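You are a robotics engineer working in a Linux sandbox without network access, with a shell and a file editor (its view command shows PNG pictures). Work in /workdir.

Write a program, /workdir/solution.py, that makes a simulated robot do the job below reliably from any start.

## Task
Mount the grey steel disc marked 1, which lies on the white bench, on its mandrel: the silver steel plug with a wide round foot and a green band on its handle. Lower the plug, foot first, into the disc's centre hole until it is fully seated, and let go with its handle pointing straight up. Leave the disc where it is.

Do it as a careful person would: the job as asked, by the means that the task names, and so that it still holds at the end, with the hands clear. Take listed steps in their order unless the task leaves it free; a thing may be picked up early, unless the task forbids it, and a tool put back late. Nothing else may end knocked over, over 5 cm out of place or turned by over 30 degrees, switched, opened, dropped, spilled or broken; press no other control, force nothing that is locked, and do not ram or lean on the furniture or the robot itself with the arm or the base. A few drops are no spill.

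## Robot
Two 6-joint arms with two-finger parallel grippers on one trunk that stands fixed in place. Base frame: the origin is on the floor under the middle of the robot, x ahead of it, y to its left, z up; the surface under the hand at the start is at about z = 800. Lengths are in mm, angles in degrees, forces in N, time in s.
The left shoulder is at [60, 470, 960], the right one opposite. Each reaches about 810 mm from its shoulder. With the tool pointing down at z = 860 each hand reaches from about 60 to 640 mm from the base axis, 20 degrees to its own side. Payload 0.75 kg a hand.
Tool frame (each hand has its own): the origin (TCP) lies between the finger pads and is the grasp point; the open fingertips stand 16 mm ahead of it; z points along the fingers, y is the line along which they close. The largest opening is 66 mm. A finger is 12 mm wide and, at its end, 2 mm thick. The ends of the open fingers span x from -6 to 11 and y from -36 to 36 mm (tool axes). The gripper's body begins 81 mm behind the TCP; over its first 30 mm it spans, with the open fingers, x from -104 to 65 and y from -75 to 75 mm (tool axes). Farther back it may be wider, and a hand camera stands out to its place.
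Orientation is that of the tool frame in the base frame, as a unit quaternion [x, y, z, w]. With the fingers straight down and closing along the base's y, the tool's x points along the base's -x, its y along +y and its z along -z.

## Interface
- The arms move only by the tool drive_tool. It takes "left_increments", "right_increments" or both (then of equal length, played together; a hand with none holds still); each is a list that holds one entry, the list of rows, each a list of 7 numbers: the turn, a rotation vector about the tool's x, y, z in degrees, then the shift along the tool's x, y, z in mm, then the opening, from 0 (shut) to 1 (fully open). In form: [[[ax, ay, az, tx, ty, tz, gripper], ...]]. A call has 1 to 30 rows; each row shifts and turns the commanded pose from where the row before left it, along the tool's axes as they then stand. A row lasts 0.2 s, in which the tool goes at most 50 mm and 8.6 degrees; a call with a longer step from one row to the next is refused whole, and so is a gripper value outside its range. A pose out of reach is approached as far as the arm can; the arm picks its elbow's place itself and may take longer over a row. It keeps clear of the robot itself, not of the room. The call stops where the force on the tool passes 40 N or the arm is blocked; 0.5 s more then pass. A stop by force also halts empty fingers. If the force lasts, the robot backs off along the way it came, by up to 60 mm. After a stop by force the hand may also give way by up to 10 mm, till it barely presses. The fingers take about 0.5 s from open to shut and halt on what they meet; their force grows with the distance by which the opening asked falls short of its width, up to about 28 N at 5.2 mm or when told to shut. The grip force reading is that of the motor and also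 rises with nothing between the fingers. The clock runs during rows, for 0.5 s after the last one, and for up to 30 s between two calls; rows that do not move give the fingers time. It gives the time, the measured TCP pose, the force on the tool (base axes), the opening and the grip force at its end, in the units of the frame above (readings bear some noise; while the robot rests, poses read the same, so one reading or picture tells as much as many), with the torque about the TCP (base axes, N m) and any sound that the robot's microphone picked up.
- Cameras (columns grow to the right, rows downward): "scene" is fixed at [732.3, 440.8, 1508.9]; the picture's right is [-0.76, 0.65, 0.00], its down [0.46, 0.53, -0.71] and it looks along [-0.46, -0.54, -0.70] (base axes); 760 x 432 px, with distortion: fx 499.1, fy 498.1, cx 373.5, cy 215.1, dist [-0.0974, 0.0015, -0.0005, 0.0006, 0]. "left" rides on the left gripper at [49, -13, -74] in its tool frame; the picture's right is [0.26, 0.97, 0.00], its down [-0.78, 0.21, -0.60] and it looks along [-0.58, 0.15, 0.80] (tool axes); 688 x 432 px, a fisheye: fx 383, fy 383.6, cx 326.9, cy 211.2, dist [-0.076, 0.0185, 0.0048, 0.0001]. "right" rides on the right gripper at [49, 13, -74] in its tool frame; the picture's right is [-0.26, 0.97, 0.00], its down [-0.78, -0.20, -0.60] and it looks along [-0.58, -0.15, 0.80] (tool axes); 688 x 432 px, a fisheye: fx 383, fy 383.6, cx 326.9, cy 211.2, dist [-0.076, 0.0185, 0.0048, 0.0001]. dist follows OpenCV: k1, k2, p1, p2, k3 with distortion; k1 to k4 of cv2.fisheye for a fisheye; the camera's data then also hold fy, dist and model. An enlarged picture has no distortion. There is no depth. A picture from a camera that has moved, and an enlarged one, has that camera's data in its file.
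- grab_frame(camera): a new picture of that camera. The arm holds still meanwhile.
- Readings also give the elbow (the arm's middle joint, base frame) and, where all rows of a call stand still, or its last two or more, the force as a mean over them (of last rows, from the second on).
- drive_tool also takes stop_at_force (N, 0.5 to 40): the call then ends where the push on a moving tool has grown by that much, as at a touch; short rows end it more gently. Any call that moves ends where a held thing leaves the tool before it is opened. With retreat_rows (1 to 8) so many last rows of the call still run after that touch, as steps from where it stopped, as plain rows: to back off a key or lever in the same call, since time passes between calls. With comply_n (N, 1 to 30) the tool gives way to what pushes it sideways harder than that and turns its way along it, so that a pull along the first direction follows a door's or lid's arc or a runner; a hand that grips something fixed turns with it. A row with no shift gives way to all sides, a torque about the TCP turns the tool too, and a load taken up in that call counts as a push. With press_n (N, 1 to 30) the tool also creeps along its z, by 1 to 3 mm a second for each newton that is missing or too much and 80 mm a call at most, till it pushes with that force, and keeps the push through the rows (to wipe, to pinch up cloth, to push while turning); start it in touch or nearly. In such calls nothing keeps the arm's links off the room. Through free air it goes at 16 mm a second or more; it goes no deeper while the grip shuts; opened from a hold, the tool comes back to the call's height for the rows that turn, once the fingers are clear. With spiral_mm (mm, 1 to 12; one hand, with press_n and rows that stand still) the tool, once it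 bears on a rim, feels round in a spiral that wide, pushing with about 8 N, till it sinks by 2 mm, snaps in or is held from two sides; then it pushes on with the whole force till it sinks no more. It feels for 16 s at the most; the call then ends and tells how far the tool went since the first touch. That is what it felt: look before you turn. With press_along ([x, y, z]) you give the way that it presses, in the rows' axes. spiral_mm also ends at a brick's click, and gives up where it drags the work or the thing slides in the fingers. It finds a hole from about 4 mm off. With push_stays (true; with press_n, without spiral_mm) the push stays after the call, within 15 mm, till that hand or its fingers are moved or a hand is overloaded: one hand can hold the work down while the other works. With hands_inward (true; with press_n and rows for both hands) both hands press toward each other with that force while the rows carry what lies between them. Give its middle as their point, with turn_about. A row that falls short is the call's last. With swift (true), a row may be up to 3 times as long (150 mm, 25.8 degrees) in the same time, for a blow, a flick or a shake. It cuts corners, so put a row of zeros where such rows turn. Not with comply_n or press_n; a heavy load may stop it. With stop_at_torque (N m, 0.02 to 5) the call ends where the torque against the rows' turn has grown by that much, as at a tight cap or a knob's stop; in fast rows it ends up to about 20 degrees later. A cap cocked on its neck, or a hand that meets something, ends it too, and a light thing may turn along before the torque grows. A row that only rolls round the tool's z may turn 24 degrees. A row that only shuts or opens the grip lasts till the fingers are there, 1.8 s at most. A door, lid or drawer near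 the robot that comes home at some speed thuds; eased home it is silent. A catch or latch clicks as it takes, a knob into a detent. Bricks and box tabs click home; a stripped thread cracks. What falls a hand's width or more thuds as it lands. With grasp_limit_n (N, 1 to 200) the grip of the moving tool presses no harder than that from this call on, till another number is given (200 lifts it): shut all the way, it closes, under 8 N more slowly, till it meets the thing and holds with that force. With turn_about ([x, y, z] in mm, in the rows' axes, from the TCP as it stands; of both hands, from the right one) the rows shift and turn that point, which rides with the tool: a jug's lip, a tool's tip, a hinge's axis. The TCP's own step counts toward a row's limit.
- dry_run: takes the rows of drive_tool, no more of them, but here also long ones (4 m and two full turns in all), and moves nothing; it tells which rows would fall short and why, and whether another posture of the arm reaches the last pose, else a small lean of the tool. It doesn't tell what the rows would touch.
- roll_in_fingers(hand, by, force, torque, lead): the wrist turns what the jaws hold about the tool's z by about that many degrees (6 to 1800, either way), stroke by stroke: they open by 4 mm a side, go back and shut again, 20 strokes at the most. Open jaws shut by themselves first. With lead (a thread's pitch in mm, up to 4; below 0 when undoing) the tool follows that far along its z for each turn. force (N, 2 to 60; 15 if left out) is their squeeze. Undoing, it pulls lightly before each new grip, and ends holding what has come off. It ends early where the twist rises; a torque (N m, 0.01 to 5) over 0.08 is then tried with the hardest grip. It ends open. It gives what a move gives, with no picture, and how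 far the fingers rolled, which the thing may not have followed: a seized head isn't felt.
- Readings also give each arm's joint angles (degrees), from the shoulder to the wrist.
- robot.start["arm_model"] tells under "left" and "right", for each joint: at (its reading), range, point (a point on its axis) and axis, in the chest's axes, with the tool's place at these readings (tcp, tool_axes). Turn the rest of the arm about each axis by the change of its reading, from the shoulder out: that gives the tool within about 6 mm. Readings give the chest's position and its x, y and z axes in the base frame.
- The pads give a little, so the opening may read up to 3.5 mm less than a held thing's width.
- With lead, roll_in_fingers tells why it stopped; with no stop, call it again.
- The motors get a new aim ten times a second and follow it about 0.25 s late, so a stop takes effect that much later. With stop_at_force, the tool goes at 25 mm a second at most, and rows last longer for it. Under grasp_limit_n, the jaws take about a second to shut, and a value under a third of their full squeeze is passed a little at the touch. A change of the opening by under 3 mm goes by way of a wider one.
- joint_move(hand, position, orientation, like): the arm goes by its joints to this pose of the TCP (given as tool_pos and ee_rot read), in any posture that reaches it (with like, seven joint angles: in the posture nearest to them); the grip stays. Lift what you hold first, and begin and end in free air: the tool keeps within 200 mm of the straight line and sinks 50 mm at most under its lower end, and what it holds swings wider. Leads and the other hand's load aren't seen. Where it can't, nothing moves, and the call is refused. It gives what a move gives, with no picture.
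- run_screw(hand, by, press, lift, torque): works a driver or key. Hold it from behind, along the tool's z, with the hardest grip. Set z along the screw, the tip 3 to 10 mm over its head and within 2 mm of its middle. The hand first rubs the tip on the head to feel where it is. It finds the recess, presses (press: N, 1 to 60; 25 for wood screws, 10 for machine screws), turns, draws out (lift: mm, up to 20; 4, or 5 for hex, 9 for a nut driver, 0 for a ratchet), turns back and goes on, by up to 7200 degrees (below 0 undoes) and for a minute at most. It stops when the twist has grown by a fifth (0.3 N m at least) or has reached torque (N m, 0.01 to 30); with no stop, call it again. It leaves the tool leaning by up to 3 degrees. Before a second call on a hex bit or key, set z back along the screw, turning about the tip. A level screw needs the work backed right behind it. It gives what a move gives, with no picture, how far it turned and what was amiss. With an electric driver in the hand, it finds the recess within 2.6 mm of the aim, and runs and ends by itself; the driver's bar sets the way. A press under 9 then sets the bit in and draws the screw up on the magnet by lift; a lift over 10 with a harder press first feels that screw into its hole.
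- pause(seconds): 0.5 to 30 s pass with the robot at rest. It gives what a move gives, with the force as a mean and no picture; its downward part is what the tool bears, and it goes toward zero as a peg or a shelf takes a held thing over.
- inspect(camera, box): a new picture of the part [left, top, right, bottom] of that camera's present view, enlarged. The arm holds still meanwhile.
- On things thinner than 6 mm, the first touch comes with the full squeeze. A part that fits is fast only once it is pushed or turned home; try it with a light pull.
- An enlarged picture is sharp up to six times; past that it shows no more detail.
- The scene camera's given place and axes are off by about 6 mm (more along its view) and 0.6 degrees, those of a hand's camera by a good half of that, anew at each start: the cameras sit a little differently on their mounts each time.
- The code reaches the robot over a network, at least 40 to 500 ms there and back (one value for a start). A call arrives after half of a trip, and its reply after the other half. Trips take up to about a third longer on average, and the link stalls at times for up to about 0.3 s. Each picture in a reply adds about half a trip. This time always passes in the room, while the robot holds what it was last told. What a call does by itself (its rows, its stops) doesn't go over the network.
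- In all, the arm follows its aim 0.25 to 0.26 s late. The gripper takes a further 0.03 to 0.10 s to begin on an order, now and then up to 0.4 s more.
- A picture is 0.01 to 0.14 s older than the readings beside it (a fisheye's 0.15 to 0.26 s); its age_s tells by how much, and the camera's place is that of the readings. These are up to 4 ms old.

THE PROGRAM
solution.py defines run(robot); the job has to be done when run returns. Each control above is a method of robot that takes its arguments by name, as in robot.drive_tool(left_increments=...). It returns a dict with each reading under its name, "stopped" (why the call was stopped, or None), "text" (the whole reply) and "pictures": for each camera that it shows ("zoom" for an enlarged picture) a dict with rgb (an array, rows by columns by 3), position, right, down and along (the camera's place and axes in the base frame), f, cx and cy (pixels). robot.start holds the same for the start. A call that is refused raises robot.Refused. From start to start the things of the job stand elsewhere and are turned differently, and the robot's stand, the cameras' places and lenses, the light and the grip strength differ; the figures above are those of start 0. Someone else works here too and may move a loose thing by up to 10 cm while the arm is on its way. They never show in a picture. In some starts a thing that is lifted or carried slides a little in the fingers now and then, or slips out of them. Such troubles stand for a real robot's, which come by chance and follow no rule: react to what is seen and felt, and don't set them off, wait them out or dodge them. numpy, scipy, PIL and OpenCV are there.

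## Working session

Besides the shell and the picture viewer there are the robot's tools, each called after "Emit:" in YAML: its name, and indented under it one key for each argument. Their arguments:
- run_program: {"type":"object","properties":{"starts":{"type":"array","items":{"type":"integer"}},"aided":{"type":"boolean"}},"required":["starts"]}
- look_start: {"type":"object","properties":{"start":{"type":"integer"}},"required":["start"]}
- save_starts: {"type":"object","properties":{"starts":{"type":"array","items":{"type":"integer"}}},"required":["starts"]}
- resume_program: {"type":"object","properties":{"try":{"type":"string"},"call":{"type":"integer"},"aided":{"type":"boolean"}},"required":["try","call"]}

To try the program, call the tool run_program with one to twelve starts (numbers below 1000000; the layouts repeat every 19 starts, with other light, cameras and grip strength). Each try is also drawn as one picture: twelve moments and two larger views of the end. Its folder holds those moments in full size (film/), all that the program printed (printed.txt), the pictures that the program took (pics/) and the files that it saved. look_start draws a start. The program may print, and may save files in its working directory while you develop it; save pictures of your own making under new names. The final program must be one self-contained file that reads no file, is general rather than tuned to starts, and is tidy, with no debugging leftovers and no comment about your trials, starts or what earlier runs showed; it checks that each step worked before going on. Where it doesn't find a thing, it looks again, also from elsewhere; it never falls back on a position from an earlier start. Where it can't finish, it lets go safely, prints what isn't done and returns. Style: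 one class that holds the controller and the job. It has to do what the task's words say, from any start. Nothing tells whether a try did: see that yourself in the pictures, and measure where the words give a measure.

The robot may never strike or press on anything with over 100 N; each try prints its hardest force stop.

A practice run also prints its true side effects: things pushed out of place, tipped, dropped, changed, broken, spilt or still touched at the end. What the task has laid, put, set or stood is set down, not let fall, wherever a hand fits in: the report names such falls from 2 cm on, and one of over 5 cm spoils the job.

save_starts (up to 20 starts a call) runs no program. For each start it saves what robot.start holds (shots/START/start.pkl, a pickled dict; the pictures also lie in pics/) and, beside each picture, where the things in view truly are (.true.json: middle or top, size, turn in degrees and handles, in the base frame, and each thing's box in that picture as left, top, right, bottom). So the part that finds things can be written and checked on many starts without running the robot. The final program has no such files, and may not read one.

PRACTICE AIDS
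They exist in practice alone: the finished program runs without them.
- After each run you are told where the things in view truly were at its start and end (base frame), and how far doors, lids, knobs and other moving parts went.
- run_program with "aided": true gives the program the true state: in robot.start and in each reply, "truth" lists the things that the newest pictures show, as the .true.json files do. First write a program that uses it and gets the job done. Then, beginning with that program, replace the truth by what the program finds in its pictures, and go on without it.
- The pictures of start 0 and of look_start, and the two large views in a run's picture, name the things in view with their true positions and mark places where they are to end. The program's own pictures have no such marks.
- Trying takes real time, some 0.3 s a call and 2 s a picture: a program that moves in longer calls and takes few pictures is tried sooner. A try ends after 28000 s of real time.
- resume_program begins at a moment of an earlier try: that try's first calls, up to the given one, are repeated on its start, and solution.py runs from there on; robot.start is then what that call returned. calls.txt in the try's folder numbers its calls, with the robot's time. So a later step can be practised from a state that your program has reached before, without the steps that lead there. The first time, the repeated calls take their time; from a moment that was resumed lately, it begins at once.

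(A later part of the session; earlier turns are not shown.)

```bash
cd /workdir && cat dev/vision.py && cat dev/tail.py && cat dev/debug.py
```

```text
    # ---------------------------------------------------------------- geometry

    @staticmethod
    def unit(v):
        return v / np.maximum(np.linalg.norm(v, axis=-1, keepdims=True), 1e-9)

    @staticmethod
    def angle(a, b):
        return np.degrees(np.arctan2(np.linalg.norm(np.cross(a, b), axis=-1), np.sum(a * b, -1)))

    @staticmethod
    def rotation(vector):
        return Rotation.from_rotvec(vector, degrees=True).as_matrix()

    def swing(self, a, b):
        """The smallest rotation that takes the direction a to b."""
        return self.rotation(self.unit(np.cross(a, b)) * self.angle(a, b))

    def across(self, axis):
        """Two unit vectors square to the axis and to each other."""
        first = self.unit(np.cross(np.eye(3)[np.argmin(np.abs(axis))], axis))
        return first, np.cross(axis, first)

    def cone(self, axis, half_angle, step):
        """Evenly spread directions within half_angle of the axis."""
        count = int(4 * np.pi * np.sin(np.radians(half_angle) / 2) ** 2 / np.radians(step) ** 2) + 1
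        k = np.arange(count)[:, None]
        high = 1 - (1 - np.cos(np.radians(half_angle))) * k / count
        around = k * np.pi * (3 - np.sqrt(5))
        first, second = self.across(axis)
        return high * axis + np.sqrt(1 - high ** 2) * (np.cos(around) * first + np.sin(around) * second)

    # ---------------------------------------------------------------- cameras

    @staticmethod
    def distort(view, x, y, z):
        """Picture coordinates, in focal lengths, of points given in the camera's axes."""
        if view.get("model") == "fisheye":
            radius = np.hypot(x, y) + 1e-9
            off = np.arctan2(radius, z)
            scale = off * np.polyval([*view["dist"][3::-1], 1], off * off) / radius
            return x * scale, y * scale
        a, b = x / np.maximum(z, 1e-6), y / np.maximum(z, 1e-6)
        if view.get("dist") is None:
            return a, b
        k1, k2, p1, p2, k3 = view["dist"]
        rr = np.minimum(a * a + b * b, 1.5)
        scale = 1 + rr * (k1 + rr * (k2 + rr * k3))
        return (a * scale + 2 * p1 * a * b + p2 * (rr + 2 * a * a),
                b * scale + 2 * p2 * a * b + p1 * (rr + 2 * b * b))

    def project(self, view, points):
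        local = (points - view["position"]) @ view["axes"]
        a, b = self.distort(view, local[..., 0], local[..., 1], local[..., 2])
        return np.stack([view["cx"] + view["f"] * a, view["cy"] + view.get("fy", view["f"]) * b], -1)

    def rays(self, view, pixels):
        wanted = (pixels - [view["cx"], view["cy"]]) / [view["f"], view.get("fy", view["f"])]
        guess = wanted.copy()
        for _ in range(20):
            radius = np.linalg.norm(guess, axis=-1, keepdims=True) + 1e-9
            if view.get("model") == "fisheye":
                local = np.concatenate([guess * np.sin(radius) / radius, np.cos(radius)], -1)
            else:
                local = np.concatenate([guess, np.ones_like(radius)], -1)
            guess += wanted - np.stack(self.distort(view, *np.moveaxis(local, -1, 0)), -1)
        return self.unit(local @ view["axes"].T)

    def make_view(self, picture, position, axes, fingers=()):
        """A picture with its camera's pose, its usable part and its sharp edges.

        An edge is kept as strength times (cos, sin) of twice its normal's angle, so that it
        counts for a model edge of the same direction and against one that crosses it.
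        """
        view = dict(picture, position=position, axes=axes)
        rgb = picture["rgb"].astype(np.float32)
        usable = np.zeros(rgb.shape[:2], np.uint8)
        usable[3:-3, 3:-3] = 1
        for corners in fingers:
            pixels = np.clip(self.project(view, corners), -5000, 5000)
            cv2.fillConvexPoly(usable, cv2.convexHull(np.round(pixels).astype(np.int32)), 0)
        fine = cv2.GaussianBlur(rgb, (0, 0), 1.1)
        broad = cv2.GaussianBlur(rgb, (0, 0), 3.5)
        gx, gy, bx, by = (cv2.Sobel(image, cv2.CV_32F, dx, 1 - dx) / 8
                          for image in (fine, broad) for dx in (1, 0))
        size = np.sqrt((gx * gx + gy * gy).mean(2)) + 1e-6
        sharp = np.clip((gx * (gx - bx) + gy * (gy - by)).mean(2) / size, 0, size)
        strength = sharp / (sharp + max(0.8, 3.0 * np.median(size)))
        doubled = np.dstack([(gx * gx - gy * gy).mean(2), (2 * gx * gy).mean(2)]) / size[..., None] ** 2
        view.update(image=fine, usable=usable, edges=doubled * (strength * usable)[..., None])
        return view

    @staticmethod
    def sample(image, pixels):
        """The image's values at an array of pixels with two leading axes; zero outside."""
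        pixels = np.clip(pixels, -9, 9000).astype(np.float32)
        return cv2.remap(image, pixels[..., 0], pixels[..., 1], cv2.INTER_LINEAR)

    # ---------------------------------------------------------------- outlines

    def behind_plug(self, points, eye, base, axis, margin):
        """Which points the plug, grown by the margin, hides from the eye."""
        start, way = points - base, eye - points
        start_h, way_h = np.sum(start * axis, -1), np.sum(way * axis, -1)
        a = np.sum(way * way, -1) - way_h ** 2 + 1e-9
        b = np.sum(start * way, -1) - start_h * way_h
        c = np.sum(start * start, -1) - start_h ** 2
        way_h = np.where(np.abs(way_h) < 1e-6, 1e-6, way_h)
        hidden = False
        for low, high, radius in (self.FOOT, self.HANDLE):
            root = np.sqrt(np.maximum(b * b - a * (c - (radius + margin) ** 2), 0))
            ends = (low - margin - start_h) / way_h, (high + margin - start_h) / way_h
            enters = np.maximum(np.maximum((-b - root) / a, np.minimum(*ends)), 0)
            hidden = hidden | (enters < np.minimum((-b + root) / a, np.maximum(*ends)))
        return hidden

    def plug_outline(self, base, axis, eye, above=0.0):
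        """Points, tangents and visibility of the plug's edges higher than a given height.

        base and axis may hold many poses, one a row.
        """
        table = [(height, radius, around, 0)
                 for height, radius, count in ((self.FOOT[0], self.FOOT[2], 36),
                                               (self.FOOT[1], self.FOOT[2], 72),
                                               (self.HANDLE[0], self.HANDLE[2], 16),
                                               (self.BAND[0], self.BAND[2], 40),
                                               (self.BAND[1], self.BAND[2], 40))
                 for around in np.linspace(-np.pi, np.pi, count, endpoint=False)]
        table += [(height, radius, 0, side)
                  for (low, high, radius), count in ((self.FOOT, 6), (self.BAND, 4),
                                                     ((self.HANDLE[0], self.BAND[0], self.HANDLE[2]), 20))
                  for height in np.linspace(low + 1.5, high - 1.5, count) for side in (-1, 1)]
        height, radius, around, side = np.array([row for row in table if row[0] > above]).T[..., None]
        base, axis = base[..., None, :], axis[..., None, :]
        front = eye - base
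        front = front - axis * np.sum(front * axis, -1, keepdims=True)
        distance = np.linalg.norm(front, axis=-1, keepdims=True) + 1e-6
        front = front / distance
        left = np.cross(axis, front)
        around = around + side * np.arccos(np.minimum(radius / distance, 1))
        points = base + height * axis + radius * (np.cos(around) * front + np.sin(around) * left)
        tangents = np.where(side == 0, np.cos(around) * left - np.sin(around) * front, axis)
        seen = ~self.behind_plug(points, eye, base, axis, -0.15)
        on_band = (side == 0) & (radius == self.BAND[2])
        return points, tangents, seen & (~on_band | (np.cos(around) * distance > radius))[..., 0]

    def disc_outline(self, base, axis, eye, plug=None):
        """Points, tangents and visibility of the upper edges of the disc's rim and hole."""
        around = np.concatenate([np.linspace(0, 2 * np.pi, n, endpoint=False) for n in (200, 80)])[:, None]
        radius = np.repeat([self.DISC_RADIUS, self.HOLE_RADIUS], (200, 80))[:, None]
        first, second = self.across(axis)
        outward = np.cos(around) * first + np.sin(around) * second
        points = base + (self.DISC_HEIGHT - self.CHAMFER) * axis + radius * outward
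        wall = np.where(radius > self.HOLE_RADIUS, outward, -outward)
        averted = np.sum((wall + axis) * (eye - points), -1, keepdims=True) < 0
        points = points + averted * self.CHAMFER * (axis - wall)
        seen = np.ones(len(points), bool) if plug is None else ~self.behind_plug(points, eye, *plug, 1.5)
        return points, np.cross(axis, outward), seen

    # ---------------------------------------------------------------- fitting

    def trace(self, view, points, tangents, seen):
        """An outline's pixels, its normals in the picture, and where it can be seen."""
        pixels = self.project(view, points)
        along = self.unit(self.project(view, points + 0.1 * tangents) - pixels)
        usable = self.sample(view["usable"], pixels.reshape(-1, *pixels.shape[-2:])).reshape(seen.shape)
        return pixels, along[..., ::-1] * [-1, 1], seen & (usable > 0)

    def response(self, edges, pixels, normals):
        found = self.sample(edges, pixels)
        nx, ny = normals[..., 0], normals[..., 1]
        return found[..., 0] * (nx * nx - ny * ny) + found[..., 1] * 2 * nx * ny

    def fit(self, view, outline, pose, reach, spread, pivot=0.0):
        """Draws a pose onto the picture's edges, looking up to reach mm to either side.

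        spread tells how far the given pose is trusted: across its axis, along it, and in tilt
        about the point that lies pivot mm up the axis. Returns the pose and the number and
        share of its visible outline points that lie on an edge.
        """
        first, second = self.across(pose[1])
        centre = pose[0] + pivot * pose[1]
        shifts = np.array([first, second, pose[1]])
        prior = np.diag(1 / np.array([spread[0], spread[0], spread[1], spread[2], spread[2]]) ** 2)
        per_mm = view["f"] / np.linalg.norm(centre - view["position"])
        state, hits, share = np.zeros(5), 0, 0.0

        def placed():
            axis = self.rotation(state[3:] @ shifts[:2]) @ pose[1]
            return centre + state[:3] @ shifts - pivot * axis, axis

        for window in [*np.geomspace(max(reach * per_mm, 2.5), 2.5, 8), 2.5, 2.5]:
            points, tangents, seen = outline(*placed(), view["position"])
            pixels, normals, seen = self.trace(view, points, tangents, seen)
            if seen.sum() < 12:
                return pose, 0, 0.0
            points, pixels, normals = points[seen], pixels[seen], normals[seen]
            offsets = np.linspace(-window, window, 2 * int(3 * window) + 1)
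            line = pixels[:, None] + offsets[:, None] * normals[:, None]
            found = cv2.blur(self.response(view["edges"], line, normals[:, None]), (3, 1))
            peaks = (found[:, 1:-1] >= found[:, 2:]) & (found[:, 1:-1] > found[:, :-2])
            merit = peaks * found[:, 1:-1] * np.exp(-1.5 * (offsets[1:-1] / window) ** 2)
            best, rows = merit.argmax(1) + 1, np.arange(len(pixels))
            low, top, high = (found[rows, best + k] for k in (-1, 0, 1))
            finer = np.clip(0.5 * (high - low) / np.maximum(2 * top - low - high, 1e-6), -0.5, 0.5)
            gaps = offsets[best] + finer * (offsets[1] - offsets[0])
            trust = np.where(merit.max(1) > 0, np.clip(top, 0, 1), 0)
            arms = points - centre - state[:3] @ shifts
            motions = [*shifts, *(np.radians(np.cross(turn, arms)) for turn in shifts[:2])]
            slopes = np.array([np.sum((self.project(view, points + 0.05 * motion) - pixels) * normals, 1)
                               for motion in motions]).T / 0.05
            step, tolerance = np.zeros(5), max(0.35 * window, 0.7)
            for _ in range(4):
                weights = trust / (1 + ((gaps - slopes @ step) / tolerance) ** 2) ** 2 / tolerance ** 2
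                step = np.linalg.solve(slopes.T @ (slopes * weights[:, None]) + prior,
                                       slopes.T @ (gaps * weights) - prior @ state)
            state += step
            hits = int(np.sum((trust > 0.2) & (np.abs(gaps) < max(1.0, 0.3 * per_mm))))
            share = hits / len(pixels)
        return placed(), hits, share

    # ---------------------------------------------------------------- the plug in a picture

    def green_patches(self, view):
        """The rays through each patch that is as green as the band, largest patch first."""
        red, green, blue = np.moveaxis(view["rgb"].astype(np.float32), -1, 0)
        excess = cv2.GaussianBlur((green - np.maximum(red, blue)) / (green + 25), (0, 0), 0.7)
        count, labels, stats, _ = cv2.connectedComponentsWithStats(
            cv2.morphologyEx(np.uint8(excess > 0.05), cv2.MORPH_CLOSE, np.ones((3, 3))))
        patches = []
        for label in 1 + np.argsort(-stats[1:, cv2.CC_STAT_AREA])[:8]:
            rows, columns = np.nonzero(labels == label)
            if len(rows) >= 6 and excess[rows, columns].max() > 0.11:
                pixels = np.column_stack([columns, rows])[::1 + len(rows) // 600]
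                patches.append(self.rays(view, pixels.astype(float)))
        return patches

    def plug_at_patch(self, view, rays, axes, blur, above=0.0):
        """The plug whose band is this patch and whose axis is about one of the given ones."""
        eye, sight = view["position"], self.unit(rays.mean(0))
        axes = axes[np.abs(axes @ sight) < np.cos(np.radians(8))]
        if not len(axes):
            return None, 0, 0.0
        sideways = self.unit(np.cross(axes, sight))
        low, high = np.percentile(rays @ sideways.T, [0.5, 99.5], axis=0)[..., None]
        distance = 2 * self.BAND[2] / np.maximum(high - low, 1e-3)
        front = np.cross(axes, sideways)
        middles = eye + distance * self.unit(sight + sideways * (low + high) / 2)
        inward = np.pi / 4 * self.BAND[2] * front
        middles -= inward - sight * (inward @ sight)[:, None]
        bases = middles - self.BAND_MIDDLE * axes

        def outline(base, axis, eye):
            return self.plug_outline(base, axis, eye, above)

        pixels, normals, seen = self.trace(view, *outline(bases, axes, eye))
        edges = cv2.GaussianBlur(view["edges"], (0, 0), blur * view["f"] / np.median(distance))
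        scores = np.sum(self.response(edges, pixels, normals) * seen, 1)
        fits = []
        while len(fits) < 4 and np.isfinite(scores.max()):
            k = scores.argmax()
            slack = 4 + 0.03 * distance[k, 0]
            fits.append(self.fit(view, outline, (bases[k], axes[k]), 3 * blur, (slack, slack, 6),
                                 self.BAND_MIDDLE))
            scores[self.angle(axes, axes[k]) < 3 * blur] = -np.inf
        return max(fits, key=lambda found: found[1] * found[2])

    # ---------------------------------------------------------------- the disc in a picture

    def rings(self, view, xs, ys, height):
        """Places where a disc with its underside at this height may lie, likeliest first."""
        cell, rim = 2.0, self.DISC_RADIUS + 8
        gx, gy = np.meshgrid(np.arange(xs[0] - rim, xs[1] + rim, cell), np.arange(ys[0] - rim, ys[1] + rim, cell))
        level = np.dstack([gx, gy, np.full_like(gx, height + self.DISC_HEIGHT - self.CHAMFER)])
        pixels = self.project(view, level)
        grey = cv2.GaussianBlur(np.log(self.sample(view["image"], pixels).mean(2) + 20), (0, 0), 1.0)
        usable = cv2.erode(self.sample(view["usable"], pixels), np.ones((5, 5)))
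        slope = (cv2.Sobel(grey, cv2.CV_32F, 1, 0) + 1j * cv2.Sobel(grey, cv2.CV_32F, 0, 1)) * usable
        doubled = slope ** 2 / (np.abs(slope) ** 2 + 0.15 ** 2)
        steps = np.arange(-int(rim / cell), int(rim / cell) + 1) * cell
        offset = steps + 1j * steps[:, None]
        kernel = sum(weight * np.exp(-0.5 * ((np.abs(offset) - radius) / 2.5) ** 2) / radius
                     for radius, weight in ((self.DISC_RADIUS, 0.08), (self.HOLE_RADIUS, 0.03)))
        kernel = kernel * np.exp(2j * np.angle(offset))
        scores = sum(cv2.filter2D(np.float32(part(doubled)), -1, np.float32(part(kernel)),
                                  borderType=cv2.BORDER_CONSTANT) for part in (np.real, np.imag))
        scores[(gx < xs[0]) | (gx > xs[1]) | (gy < ys[0]) | (gy > ys[1])] = 0
        places = []
        while len(places) < 4 and scores.max() > 0.1:
            k = np.unravel_index(scores.argmax(), scores.shape)
            places.append(np.array([gx[k], gy[k], height]))
            scores[np.hypot(gx - gx[k], gy - gy[k]) < 60] = 0
        return places

    def polar(self, view, disc, radii, count):
        """The disc's top unrolled: one row for each radius, count columns around."""
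        first, second = self.across(disc[1])
        around = np.linspace(0, -2 * np.pi, count, endpoint=False)[:, None]
        outward = np.cos(around) * first + np.sin(around) * second
        pixels = self.project(view, disc[0] + self.DISC_HEIGHT * disc[1] + radii[:, None, None] * outward)
        return self.sample(view["image"], pixels), self.sample(view["usable"], pixels) > 0


def run(robot):
    MandrelJob(robot).run()


import pickle, time
np.set_printoptions(precision=1, suppress=True, linewidth=200)
class Dev(MandrelJob):
    log=[]; moves=[]; n=0; t=0; truth={}; ncall=0
    def call(self, control, **k):
        prev={a:b for a,b in self.now.items() if a.startswith(self.HANDS)}
        r=super().call(control, **k); self.ncall+=1
        self.t=r.get('t') or self.t
        self.log.append((control,k,r,prev))
        if 'truth' in r: self.truth={t['name']:t for t in r['truth']}
        if r.get('stopped'): print('   STOP',control,r['stopped'][:90],[r.get(h+'_ft_force') for h in self.HANDS],self.tr())
        if 'short' in r.get('text','') : print('   TEXT',r['text'].splitlines()[-1])
        return r
    def tr(self):
        return ' '.join(f"{n[:4]}={self.truth[n]['centre']}/{self.truth[n]['tilt']}" for n in ('bore plug','steel disc') if n in self.truth)
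    def move(self,hand,position,axes,speed=180.0,touching=False):
        q0=self.read_joints(hand); p0=self.pose(hand)[0]
        e=super().move(hand,position,axes,speed,touching)
        q1=self.read_joints(hand); qc=self.inverse(hand,*self.command[hand],q1)
        er=Rotation.from_matrix(self.pose(hand)[1]@axes.T).as_rotvec(degrees=True)
        print(f' c{self.ncall} t={self.t} mv {hand[0]} {position} d={np.linalg.norm(position-p0):.0f} err {e} {er} lead {qc-q1} q3,5={q1[2]:.0f},{q1[4]:.0f} F{self.now[hand+"_ft_force"]} w{self.now[hand+"_width"]}', 'T' if touching else '')
        return e
    def learn_lead(self,hand,goal,ways,runs):
        q1=self.read_joints(hand); qc=self.inverse(hand,*self.command[hand],q1)
        self.moves.append(dict(hand=hand,goal=goal,ways=ways,runs=runs,q=q1,qc=qc,held=self.borne*(hand==self.holder),lever=np.degrees(self.forward(hand,q1)[2][2])/1000))
        super().learn_lead(hand,goal,ways,runs)
    def free_place(self,*a):
        p=super().free_place(*a); print('   PLACE',a,p,[round(self.radius(h,p)) for h in self.HANDS]); return p
    def seat(self): print('SEAT'); super().seat()
    def hand_over(self): print('HANDOVER'); super().hand_over()
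    def stand_up(self): print('STANDUP',self.plug); super().stand_up()
    def dots(self,view,out,col):
        im=view.setdefault('dbg',view['rgb'][...,::-1].copy())
        if 'id' not in view:
            self.n+=1; view['id']=f'v{self.n:02d}_c{self.ncall}.jpg'
            im[cv2.morphologyEx(view['usable'],cv2.MORPH_GRADIENT,np.ones((2,2)))>0]=(255,128,0)
        if out is not None:
            u,n,s=self.trace(view,*out)
            for x in u[s]: cv2.circle(im,tuple(np.round(x*8).astype(int)),7,col,-1,cv2.LINE_AA,3)
        cv2.imwrite(view['id'],im); return view['id']
    def fit(self,*a,**k):
        r=super().fit(*a,**k); self.fits.append(r); return r
    fits=[]
    def q(self,pose):
        for p,h,s in self.fits:
            if p is pose: return f'{h}/{s:.2f}'
    def plug_in(self,view,*a,**k):
        self.fits=[]; t=time.process_time(); p=super().plug_in(view,*a,**k)
        name=self.dots(view,p and self.plug_outline(*p,view['position']),(0,0,255))
        print('   plug',name,p and (p[0],np.degrees(p[1][:2]),self.q(p)),self.tr(),f'cpu {time.process_time()-t:.1f}', '' if p else sorted([(h,round(s,2)) for _,h,s in self.fits])[-2:]); return p
    def discs_in(self,view,xs,ys,spread,plug=None):
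        self.fits=[]; ds=super().discs_in(view,xs,ys,spread,plug)
        name=self.dots(view,None,0)
        for d in ds: self.dots(view,self.disc_outline(*d,view['position'],plug),(0,255,255))
        print('   disc',name,[(d[0],np.degrees(d[1][:2]),self.q(d)) for d in ds],'' if ds else [(h,round(s,2)) for _,h,s in self.fits])
        if ds and plug: print('      REL',plug[0]-ds[0][0]-((plug[0]-ds[0][0])@ds[0][1])*(ds[0][1]-self.UP),np.degrees(plug[1]-ds[0][1])[:2])
        return ds
    def shows_mark(self,v,d):
        m=super().shows_mark(v,d); print('   mark',round(m,2)); return m
    def see_held(self,*a,**k):
        v=super().see_held(*a,**k); print('      hold',self.hold[0],np.degrees(self.hold[1][:2])); return v
    def pick(self,hand,tilt,*a):
        print('PICK',hand,tilt,a,self.plug); return super().pick(hand,tilt,*a)
    def grip(self,hand,o,*a,**k):
        super().grip(hand,o,*a,**k); print(f' c{self.ncall} grip',hand,o,self.now[hand+'_width'],self.now[hand+'_finger_force'],self.pose(hand)[0],'twist',Rotation.from_matrix(self.twist[hand]).as_rotvec(degrees=True),round(self.rise[hand],1))
def run(robot):
    job=Dev(robot)
    try: job.run()
    finally: pickle.dump((robot.start,job.log,job.moves),open('log.pkl','wb'))
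```

Emit:
run_program:
  starts: [1,2,4,0]
  aided: true

```text
start 1: the program ran to its end; ended at 81 s after 57 calls; force stops 0; side effects: none; picture: runs/011_start1/film.png
truly, at the start (base frame, mm): bore plug middle [407.0, 35.0, 857.0], turned -157.0 degrees; bore of disc one top [452.0, 293.0, 800.0], turned -141.0 degrees; steel disc middle [452.0, 293.0, 809.0], turned -108.0 degrees
truly, at the end (base frame, mm): bore plug middle [452.0, 293.0, 857.0], turned -124.0 degrees; bore of disc one top [452.0, 293.0, 800.0], turned -141.0 degrees; steel disc middle [452.0, 293.0, 809.0], turned -108.0 degrees; lot card middle [380.0, -580.0, 800.0]; ink pad middle [500.0, -590.0, 808.0], turned 0.0 degrees; demagnetiser switch middle [610.0, -561.0, 839.0], turned to 8.0 degrees (shut 8.0, open -8.0); lot card middle [380.0, -740.0, 801.0]
truly, parts that move: demagnetiser switch turns from 8 (shut) to -8 (open) degrees: 8 at the start, 8 to 8 on the way, 8 at the end
] [-0.8  0. ]
 c45 t=63.8 mv l [450.6 297.9 883.1] d=3 err [-0.2 -0.4 -0. ] [ 0.   0.1 -0. ] lead [-0.2 -0.8 -1.   0.1 -0.3 -0.2] q3,5=113,37 F[-14.7, 5.6, -6.2] w23.4 
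   plug v17_c46.jpg (array([449.3, 293.4, 823.3]), array([ 0.1, -0. ]), '130/0.92') bore=[451.0, 293.0, 881.0]/0 stee=[452.0, 293.0, 809.0]/0 cpu 0.1 
      hold [19.4 -4.4 56.6] [-19.2   0.1]
   disc v17_c46.jpg [(array([449.7, 293.1, 800.2]), array([-0.7,  0.2]), '66/0.89')] 
      REL [-0.2  0.2 23. ] [ 0.8 -0.3]
 c47 t=66.8 mv l [448.7 298.1 868.8] d=14 err [ 1.4 -0.2  2.2] [-0.1 -0.2  0.3] lead [ 0.1 -0.6  0.1  0.1 -0.5  0. ] q3,5=115,34 F[4.1, -0.7, 1.5] w23.4 T
   plug v18_c48.jpg (array([449.4, 293.4, 811.1]), array([-0.6,  0.3]), '124/0.88') bore=[451.0, 294.0, 869.0]/1 stee=[452.0, 293.0, 809.0]/0 cpu 0.1 
      hold [19.3 -4.5 56.8] [-18.7   0.1]
   disc v18_c48.jpg [] [(39, 0.93), (12, 0.15), (2, 0.08)]
   disc v19_c49.jpg [(array([449.9, 293.2, 799.9]), array([ 1.2, -0.4]), '59/0.97')] 
      REL [-0.8  0.3 11.2] [-1.9  0.7]
 c50 t=70.3 mv l [451.7 297.4 859.2] d=12 err [-0.2 -0.3  1.4] [ 0.1 -0.3  0. ] lead [-0.2 -0.5 -1.1  0.5 -0.1 -0.6] q3,5=114,35 F[-18.2, 7.5, -2.8] w23.4 T
   plug v20_c51.jpg (array([450.5, 292.8, 800.5]), array([-0.1, -0. ]), '127/0.90') bore=[452.0, 293.0, 858.0]/1 stee=[452.0, 293.0, 809.0]/0 cpu 0.1 
      hold [19.1 -4.7 56.9] [-18.8   0.2]
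   disc v20_c51.jpg [] [(6, 0.09), (27, 0.9), (0, 0.0)]
   disc v21_c52.jpg [(array([451.8, 292.3, 800.1]), array([ 0.4, -0.2]), '56/0.95')] 
      REL [-1.3  0.5  0.4] [-0.5  0.1]
 c53 grip left 1.0 65.9 0.0 [454.3 296.  862.7] twist [-1.6 -2.7  1. ] 4.0
 c54 t=75.8 mv l [454.3 296.  980. ] d=117 err [ 0.9 -0.8 -1.1] [-0.3  0.3 -0.1] lead [ 0.1 -2.2 -0.6 -0.6 -0.   0.6] q3,5=102,56 F[0.3, -0.5, -10.2] w65.9 
 c55 t=78.1 mv l [333.8 345.7 960. ] d=133 err [ 1.1 -0.5  1. ] [-0.3 -0.4 -0. ] lead [ 0.1 -1.4  0.  -0.1  0.4 -0.1] q3,5=127,55 F[13.4, -4.1, 0.0] w65.9 
   plug v22_c56.jpg (array([453.5, 292.9, 801.7]), array([-0.9,  0.3]), '143/0.91') bore=[452.0, 293.0, 857.0]/0 stee=[452.0, 293.0, 809.0]/0 cpu 0.1 
   disc v22_c56.jpg [(array([453.9, 292.8, 801.9]), array([-1. ,  0.5]), '145/0.91')] 
      REL [-0.4  0.2 -0.3] [ 0.1 -0.2]
The foot is -0.3 mm above the bottom, 0.5 mm off centre and leans by 0.2 degrees.
 c57 t=80.8 mv l [ 299.9  389.9 1070.1] d=122 err [ 0.3  1.2 -1.2] [0.1 0.2 0.3] lead [ 0.1 -1.3 -0.8 -0.   0.2  0.2] q3,5=109,92 F[1.0, -1.5, -9.5] w65.9 
Done: the plug is seated in the disc marked 1.

start 2: the program ran to its end; ended at 68 s after 46 calls; force stops 0; side effects: none; picture: runs/011_start2/film.png
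truly, at the start (base frame, mm): bore plug middle [387.0, 9.0, 857.0], turned -124.0 degrees; bore of disc one top [558.0, 245.0, 800.0], turned -115.0 degrees; steel disc middle [558.0, 245.0, 809.0], turned -82.0 degrees
truly, at the end (base frame, mm): bore plug middle [558.0, 245.0, 857.0], turned -117.0 degrees; bore of disc one top [558.0, 245.0, 800.0], turned -115.0 degrees; lot card middle [330.0, -630.0, 800.0]; steel disc middle [558.0, 245.0, 809.0], turned -82.0 degrees; ink pad middle [450.0, -640.0, 808.0], turned 0.0 degrees; demagnetiser switch middle [560.0, -611.0, 839.0], turned to 8.0 degrees (shut 8.0, open -8.0)
truly, parts that move: demagnetiser switch turns from 8 (shut) to -8 (open) degrees: 8 at the start, 8 to 8 on the way, 8 at the end
9.3 mv l [566.4 239.7 932.8] d=3 err [1.1 0.5 1. ] [ 0.1 -0.3  0. ] lead [ 0.1 -0.9 -1.4  0.4 -0.1 -0.4] q3,5=85,41 F[-19.1, 8.5, -8.5] w21.9 
 c36 t=50.6 mv l [566.4 239.7 932.8] d=2 err [-1.1 -0.1 -1.1] [ 0.2  0.1 -0.4] lead [-0.  -2.3 -0.5  0.  -0.3  0.1] q3,5=86,42 F[13.2, -5.1, -4.0] w21.9 
   plug v14_c37.jpg (array([560.7, 248.1, 821.7]), array([ 0.1, -0.2]), '130/0.93') bore=[557.0, 245.0, 879.0]/0 stee=[558.0, 245.0, 809.0]/0 cpu 0.1 
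      hold [61.2  5.4 91.8] [-28.4  -0.1]
   disc v14_c37.jpg [(array([563.1, 247.5, 799.9]), array([0., 0.]), '85/1.00')] 
      REL [-2.4  0.7 21.7] [ 0.1 -0.2]
 c38 t=53.7 mv l [566.4 239.7 919.1] d=13 err [-0.6 -0.5  0.6] [ 0.3  0.  -0.5] lead [-0.2 -0.8 -0.3  0.1 -0.7  0.2] q3,5=86,40 F[3.2, -2.1, 0.7] w21.9 T
   plug v15_c39.jpg (array([561.9, 247.3, 809.7]), array([-0.4,  0. ]), '133/0.95') bore=[558.0, 245.0, 867.0]/0 stee=[558.0, 245.0, 809.0]/0 cpu 0.1 
      hold [60.5  5.1 92.1] [-27.9  -0.1]
   disc v15_c39.jpg [(array([562.8, 247.2, 800.3]), array([ 0.1, -0. ]), '85/1.00')] 
      REL [-0.9  0.1  9.5] [-0.5  0. ]
 c40 t=56.8 mv l [566.5 239.5 907.4] d=12 err [ 0.2 -1.1  2.3] [ 0.2 -0.4 -0.2] lead [-0.3 -0.7 -0.4  0.6 -0.4 -0.5] q3,5=87,39 F[1.7, -1.1, 3.9] w21.9 T
   plug v16_c41.jpg (array([562.2, 247.3, 799.9]), array([-0.1, -0.4]), '130/0.93') bore=[558.0, 245.0, 858.0]/0 stee=[558.0, 245.0, 809.0]/0 cpu 0.1 
      hold [61.   5.1 91.6] [-28.3  -0. ]
   disc v16_c41.jpg [(array([563. , 247.1, 800.1]), array([0.1, 0.1]), '80/0.99')] 
      REL [-0.8  0.2 -0.1] [-0.2 -0.4]
 c42 grip left 1.0 66.0 0.0 [566.8 238.5 909.4] twist [ 1.1 -1.9 -0.7] 8.1
 c43 t=62.3 mv l [566.8 238.5 980. ] d=71 err [ 1.6 -1.2 -0.4] [ 0.1 -0.1 -0.1] lead [-0.1 -2.4 -0.8  0.2 -0.  -0.1] q3,5=79,50 F[-0.3, 0.6, -8.9] w66.0 
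 c44 t=64.6 mv l [444.3 299.9 960. ] d=140 err [ 1.1  0.5 -0.2] [ 0. -0.  0.] lead [ 0.  -1.8  0.  -0.1  0.   0.3] q3,5=104,57 F[15.3, -8.2, -0.2] w66.0 
   plug v17_c45.jpg (array([563.8, 251.7, 801.7]), array([-0.6, -0.5]), '139/0.88') bore=[558.0, 245.0, 857.0]/0 stee=[558.0, 245.0, 809.0]/0 cpu 0.1 
   disc v17_c45.jpg [(array([564.3, 251.5, 802. ]), array([-0.7, -0.4]), '144/0.90')] 
      REL [-0.5  0.2 -0.3] [ 0.1 -0.1]
The foot is -0.3 mm above the bottom, 0.5 mm off centre and leans by 0.2 degrees.
 c46 t=67.8 mv l [ 300.1  390.1 1070. ] d=204 err [-0.5  0.6  1.5] [ 0.2  0.1 -0.3] lead [-0.1 -1.  -0.6  0.  -0.3  0.1] q3,5=109,92 F[2.5, 0.3, -7.9] w66.0 
Done: the plug is seated in the disc marked 1.

start 4: the program ran to its end; ended at 209 s after 143 calls; force stops 0; side effects: plug gauge is still touched; picture: runs/011_start4/film.png
truly, at the start (base frame, mm): bore plug middle [445.0, -142.0, 857.0], turned 140.0 degrees; bore of disc one top [521.0, 309.0, 800.0], turned -5.0 degrees; steel disc middle [521.0, 309.0, 809.0], turned 29.0 degrees
truly, at the end (base frame, mm): bore plug middle [528.0, 301.0, 870.0], turned -163.0 degrees; bore of disc one top [521.0, 309.0, 800.0], turned -5.0 degrees; steel disc middle [521.0, 309.0, 809.0], turned 28.0 degrees; lot card middle [330.0, -630.0, 800.0]; rusty disc middle [850.0, 92.0, 809.0], turned -157.0 degrees; ink pad middle [450.0, -640.0, 808.0], turned 0.0 degrees
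truly, parts that move: demagnetiser switch turns from 8 (shut) to -8 (open) degrees: 8 at the start, 8 to 8 on the way, 8 at the end
.5 -0.1  0.4] q3,5=97,43 F[-19.1, 9.6, -6.5] w23.1 
 c130 t=195.6 mv l [529.9 300.1 913.2] d=2 err [-0.2 -1.7  1.7] [-0.5  0.1 -0. ] lead [ 0.  -0.7 -0.8 -0.7 -0.4  0.4] q3,5=96,43 F[-11.0, 6.1, -6.2] w23.1 
 c131 t=197.0 mv l [529.9 300.1 913.2] d=2 err [ 0.3 -1.6  1.4] [-0.5 -0.3  0. ] lead [ 0.  -0.6 -0.5 -0.5 -0.   0.1] q3,5=97,43 F[5.5, -3.4, 3.6] w23.1 
   plug v47_c132.jpg None bore=[528.0, 301.0, 871.0]/12 stee=[521.0, 309.0, 809.0]/0 cpu 0.5 [(32, 0.27), (39, 0.25)]
Trouble: the plug is not to be seen in the fingers.
SEAT
   plug v48_c133.jpg None bore=[528.0, 301.0, 870.0]/12 stee=[521.0, 309.0, 809.0]/0 cpu 0.5 [(35, 0.3), (37, 0.24)]
Trouble: the plug is not to be seen in the fingers.
SEAT
   plug v49_c134.jpg None bore=[528.0, 301.0, 870.0]/12 stee=[521.0, 309.0, 809.0]/0 cpu 0.5 [(33, 0.22), (34, 0.29)]
Trouble: the plug is not to be seen in the fingers.
SEAT
   plug v50_c135.jpg None bore=[528.0, 301.0, 870.0]/12 stee=[521.0, 309.0, 809.0]/0 cpu 0.5 [(31, 0.27), (39, 0.25)]
Trouble: the plug is not to be seen in the fingers.
SEAT
   plug v51_c136.jpg None bore=[528.0, 301.0, 870.0]/12 stee=[521.0, 309.0, 809.0]/0 cpu 0.5 [(35, 0.3), (40, 0.26)]
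Trouble: the plug is not to be seen in the fingers.
SEAT
   plug v52_c137.jpg None bore=[528.0, 301.0, 870.0]/12 stee=[521.0, 309.0, 809.0]/0 cpu 0.5 [(33, 0.22), (35, 0.3)]
Trouble: the plug is not to be seen in the fingers.
SEAT
   plug v53_c138.jpg None bore=[528.0, 301.0, 870.0]/12 stee=[521.0, 309.0, 809.0]/0 cpu 0.5 [(32, 0.27), (32, 0.28)]
Trouble: the plug is not to be seen in the fingers.
SEAT
   plug v54_c139.jpg None bore=[528.0, 301.0, 870.0]/12 stee=[521.0, 309.0, 809.0]/0 cpu 0.5 [(31, 0.26), (34, 0.22)]
Trouble: the plug is not to be seen in the fingers.
SEAT
   plug v55_c140.jpg None bore=[528.0, 301.0, 870.0]/12 stee=[521.0, 309.0, 809.0]/0 cpu 0.4 [(33, 0.28), (35, 0.23)]
Trouble: the plug is not to be seen in the fingers.
SEAT
   plug v56_c141.jpg None bore=[528.0, 301.0, 870.0]/12 stee=[521.0, 309.0, 809.0]/0 cpu 0.5 [(30, 0.26), (33, 0.28)]
Trouble: the plug is not to be seen in the fingers.
SEAT
   plug v57_c142.jpg None bore=[528.0, 301.0, 870.0]/12 stee=[521.0, 309.0, 809.0]/0 cpu 0.5 [(31, 0.27), (32, 0.27)]
Trouble: the plug is not to be seen in the fingers.
SEAT
   plug v58_c143.jpg None bore=[528.0, 301.0, 870.0]/12 stee=[521.0, 309.0, 809.0]/0 cpu 0.6 [(31, 0.27), (41, 0.26)]
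Trouble: the plug is not to be seen in the fingers.
Not done: the plug is not seated in the disc.

start 0: the program ran to its end; ended at 205 s after 134 calls; force stops 0; side effects: plug gauge is still touched; plug gauge does not stay where it was left; picture: runs/011_start0/film.png
truly, at the start (base frame, mm): bore plug middle [528.0, -78.0, 857.0], turned -118.0 degrees; bore of disc one top [467.0, 187.0, 800.0], turned 102.0 degrees; steel disc middle [467.0, 187.0, 809.0], turned 135.0 degrees
truly, at the end (base frame, mm): bore plug middle [481.0, 181.0, 896.0], turned -74.0 degrees; bore of disc one top [467.0, 187.0, 800.0], turned 102.0 degrees; steel disc middle [467.0, 187.0, 809.0], turned 135.0 degrees; lot card middle [330.0, -680.0, 800.0]; rusty disc middle [850.0, 42.0, 809.0], turned -157.0 degrees; ink pad middle [450.0, -690.0, 808.0], turned 0.0 degrees; demagnetiser switch middle [559.0, -661.0, 839.0], turned to 8.0 degrees (shut 8.0, open -8.0)
truly, parts that move: demagnetiser switch turns from 8 (shut) to -8 (open) degrees: 8 at the start, 8 to 8 on the way, 8 at the end
 d=3 err [ 0.3 -0.1  0.2] [-0.  -0.   0.1] lead [-0.1 -3.8 -0.4  0.2 -0.3 -0.4] q3,5=95,46 F[17.5, -10.5, -11.6] w23.4 
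   plug v51_c123.jpg (array([469.9, 189.9, 825.7]), array([-4.3,  2.5]), '125/0.88') bore=[469.0, 186.0, 884.0]/4 stee=[467.0, 187.0, 809.0]/0 cpu 0.5 
      hold [21.  -3.4 60.4] [-15.1  -0.4]
   disc v51_c123.jpg [(array([464.6, 192.9, 798. ]), array([-0.3,  0.3]), '81/0.84')] 
      REL [ 4.6 -2.7 26.6] [-3.5  1.8]
 c124 t=190.0 mv l [469.4 194.6 888.4] d=3 err [ 2.1 -1.2  0.2] [-0.1 -0.   0.4] lead [-0.2 -1.1 -0.8  0.2 -0.2 -0.2] q3,5=92,50 F[-15.7, 8.7, -6.1] w23.4 
 c125 t=191.6 mv l [469.4 194.6 888.4] d=2 err [ 1.6 -0.2  1.6] [ 0.  -0.2  0. ] lead [-0.  -3.8 -0.1  0.2 -0.4 -0.3] q3,5=92,50 F[18.3, -12.2, -12.3] w23.4 
 c126 t=193.1 mv l [469.4 194.6 888.4] d=2 err [0.2 0.8 0.1] [0.1 0.  0.1] lead [ 0.  -2.3 -0.3  0.2 -0.3 -0.3] q3,5=93,50 F[11.3, -7.5, -5.5] w23.4 
   plug v52_c127.jpg (array([454.7, 199.1, 822.4]), array([ 2.9, -1.9]), '78/0.53') bore=[468.0, 189.0, 881.0]/1 stee=[467.0, 187.0, 809.0]/0 cpu 0.5 
      hold [35.2 -5.  60.6] [-21.   -0.4]
   disc v52_c127.jpg [(array([463.4, 192.6, 797.7]), array([ 3.9, -1.7]), '65/1.00')] 
      REL [-14.7   9.6  20.9] [ 1.4 -2. ]
 c128 t=196.9 mv l [484.3 188.1 906.8] d=23 err [0.6 1.3 1.9] [ 0.2  0.1 -0. ] lead [-0.1 -3.8 -0.9  0.3 -0.7 -0.2] q3,5=91,48 F[2.2, -2.2, -15.5] w23.1 
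 c129 t=198.4 mv l [484.3 188.1 906.8] d=2 err [-1.7  1.1 -1.2] [ 0.2  0.1 -0. ] lead [ 0.1 -0.8 -0.8  0.3 -0.2 -0.1] q3,5=92,48 F[2.9, -1.3, -1.3] w23.1 
 c130 t=200.0 mv l [484.3 188.1 906.8] d=2 err [-1.6  0.7  0.1] [ 0.2  0.2 -0. ] lead [-0.1 -0.7 -1.1  0.3 -0.4 -0.4] q3,5=91,48 F[-15.1, 10.0, -6.1] w23.1 
   plug v53_c131.jpg (array([563.9, 153.7, 931.7]), array([-54.2,  18.5]), '72/0.64') bore=[481.0, 182.0, 896.0]/5 stee=[467.0, 187.0, 809.0]/0 cpu 0.5 
Trouble: the plug is not to be seen in the fingers.
SEAT
   plug v54_c132.jpg (array([560. , 155.1, 931.9]), array([-54.2,  18.4]), '73/0.66') bore=[481.0, 182.0, 896.0]/5 stee=[467.0, 187.0, 809.0]/0 cpu 0.5 
Trouble: the plug is not to be seen in the fingers.
SEAT
   plug v55_c133.jpg None bore=[481.0, 182.0, 896.0]/5 stee=[467.0, 187.0, 809.0]/0 cpu 0.6 [(47, 0.33), (48, 0.39)]
Trouble: the plug is not to be seen in the fingers.
SEAT
   plug v56_c134.jpg None bore=[481.0, 181.0, 896.0]/5 stee=[467.0, 187.0, 809.0]/0 cpu 0.5 [(43, 0.33), (53, 0.4)]
Trouble: the plug is not to be seen in the fingers.
Not done: the plug is not seated in the disc.
```

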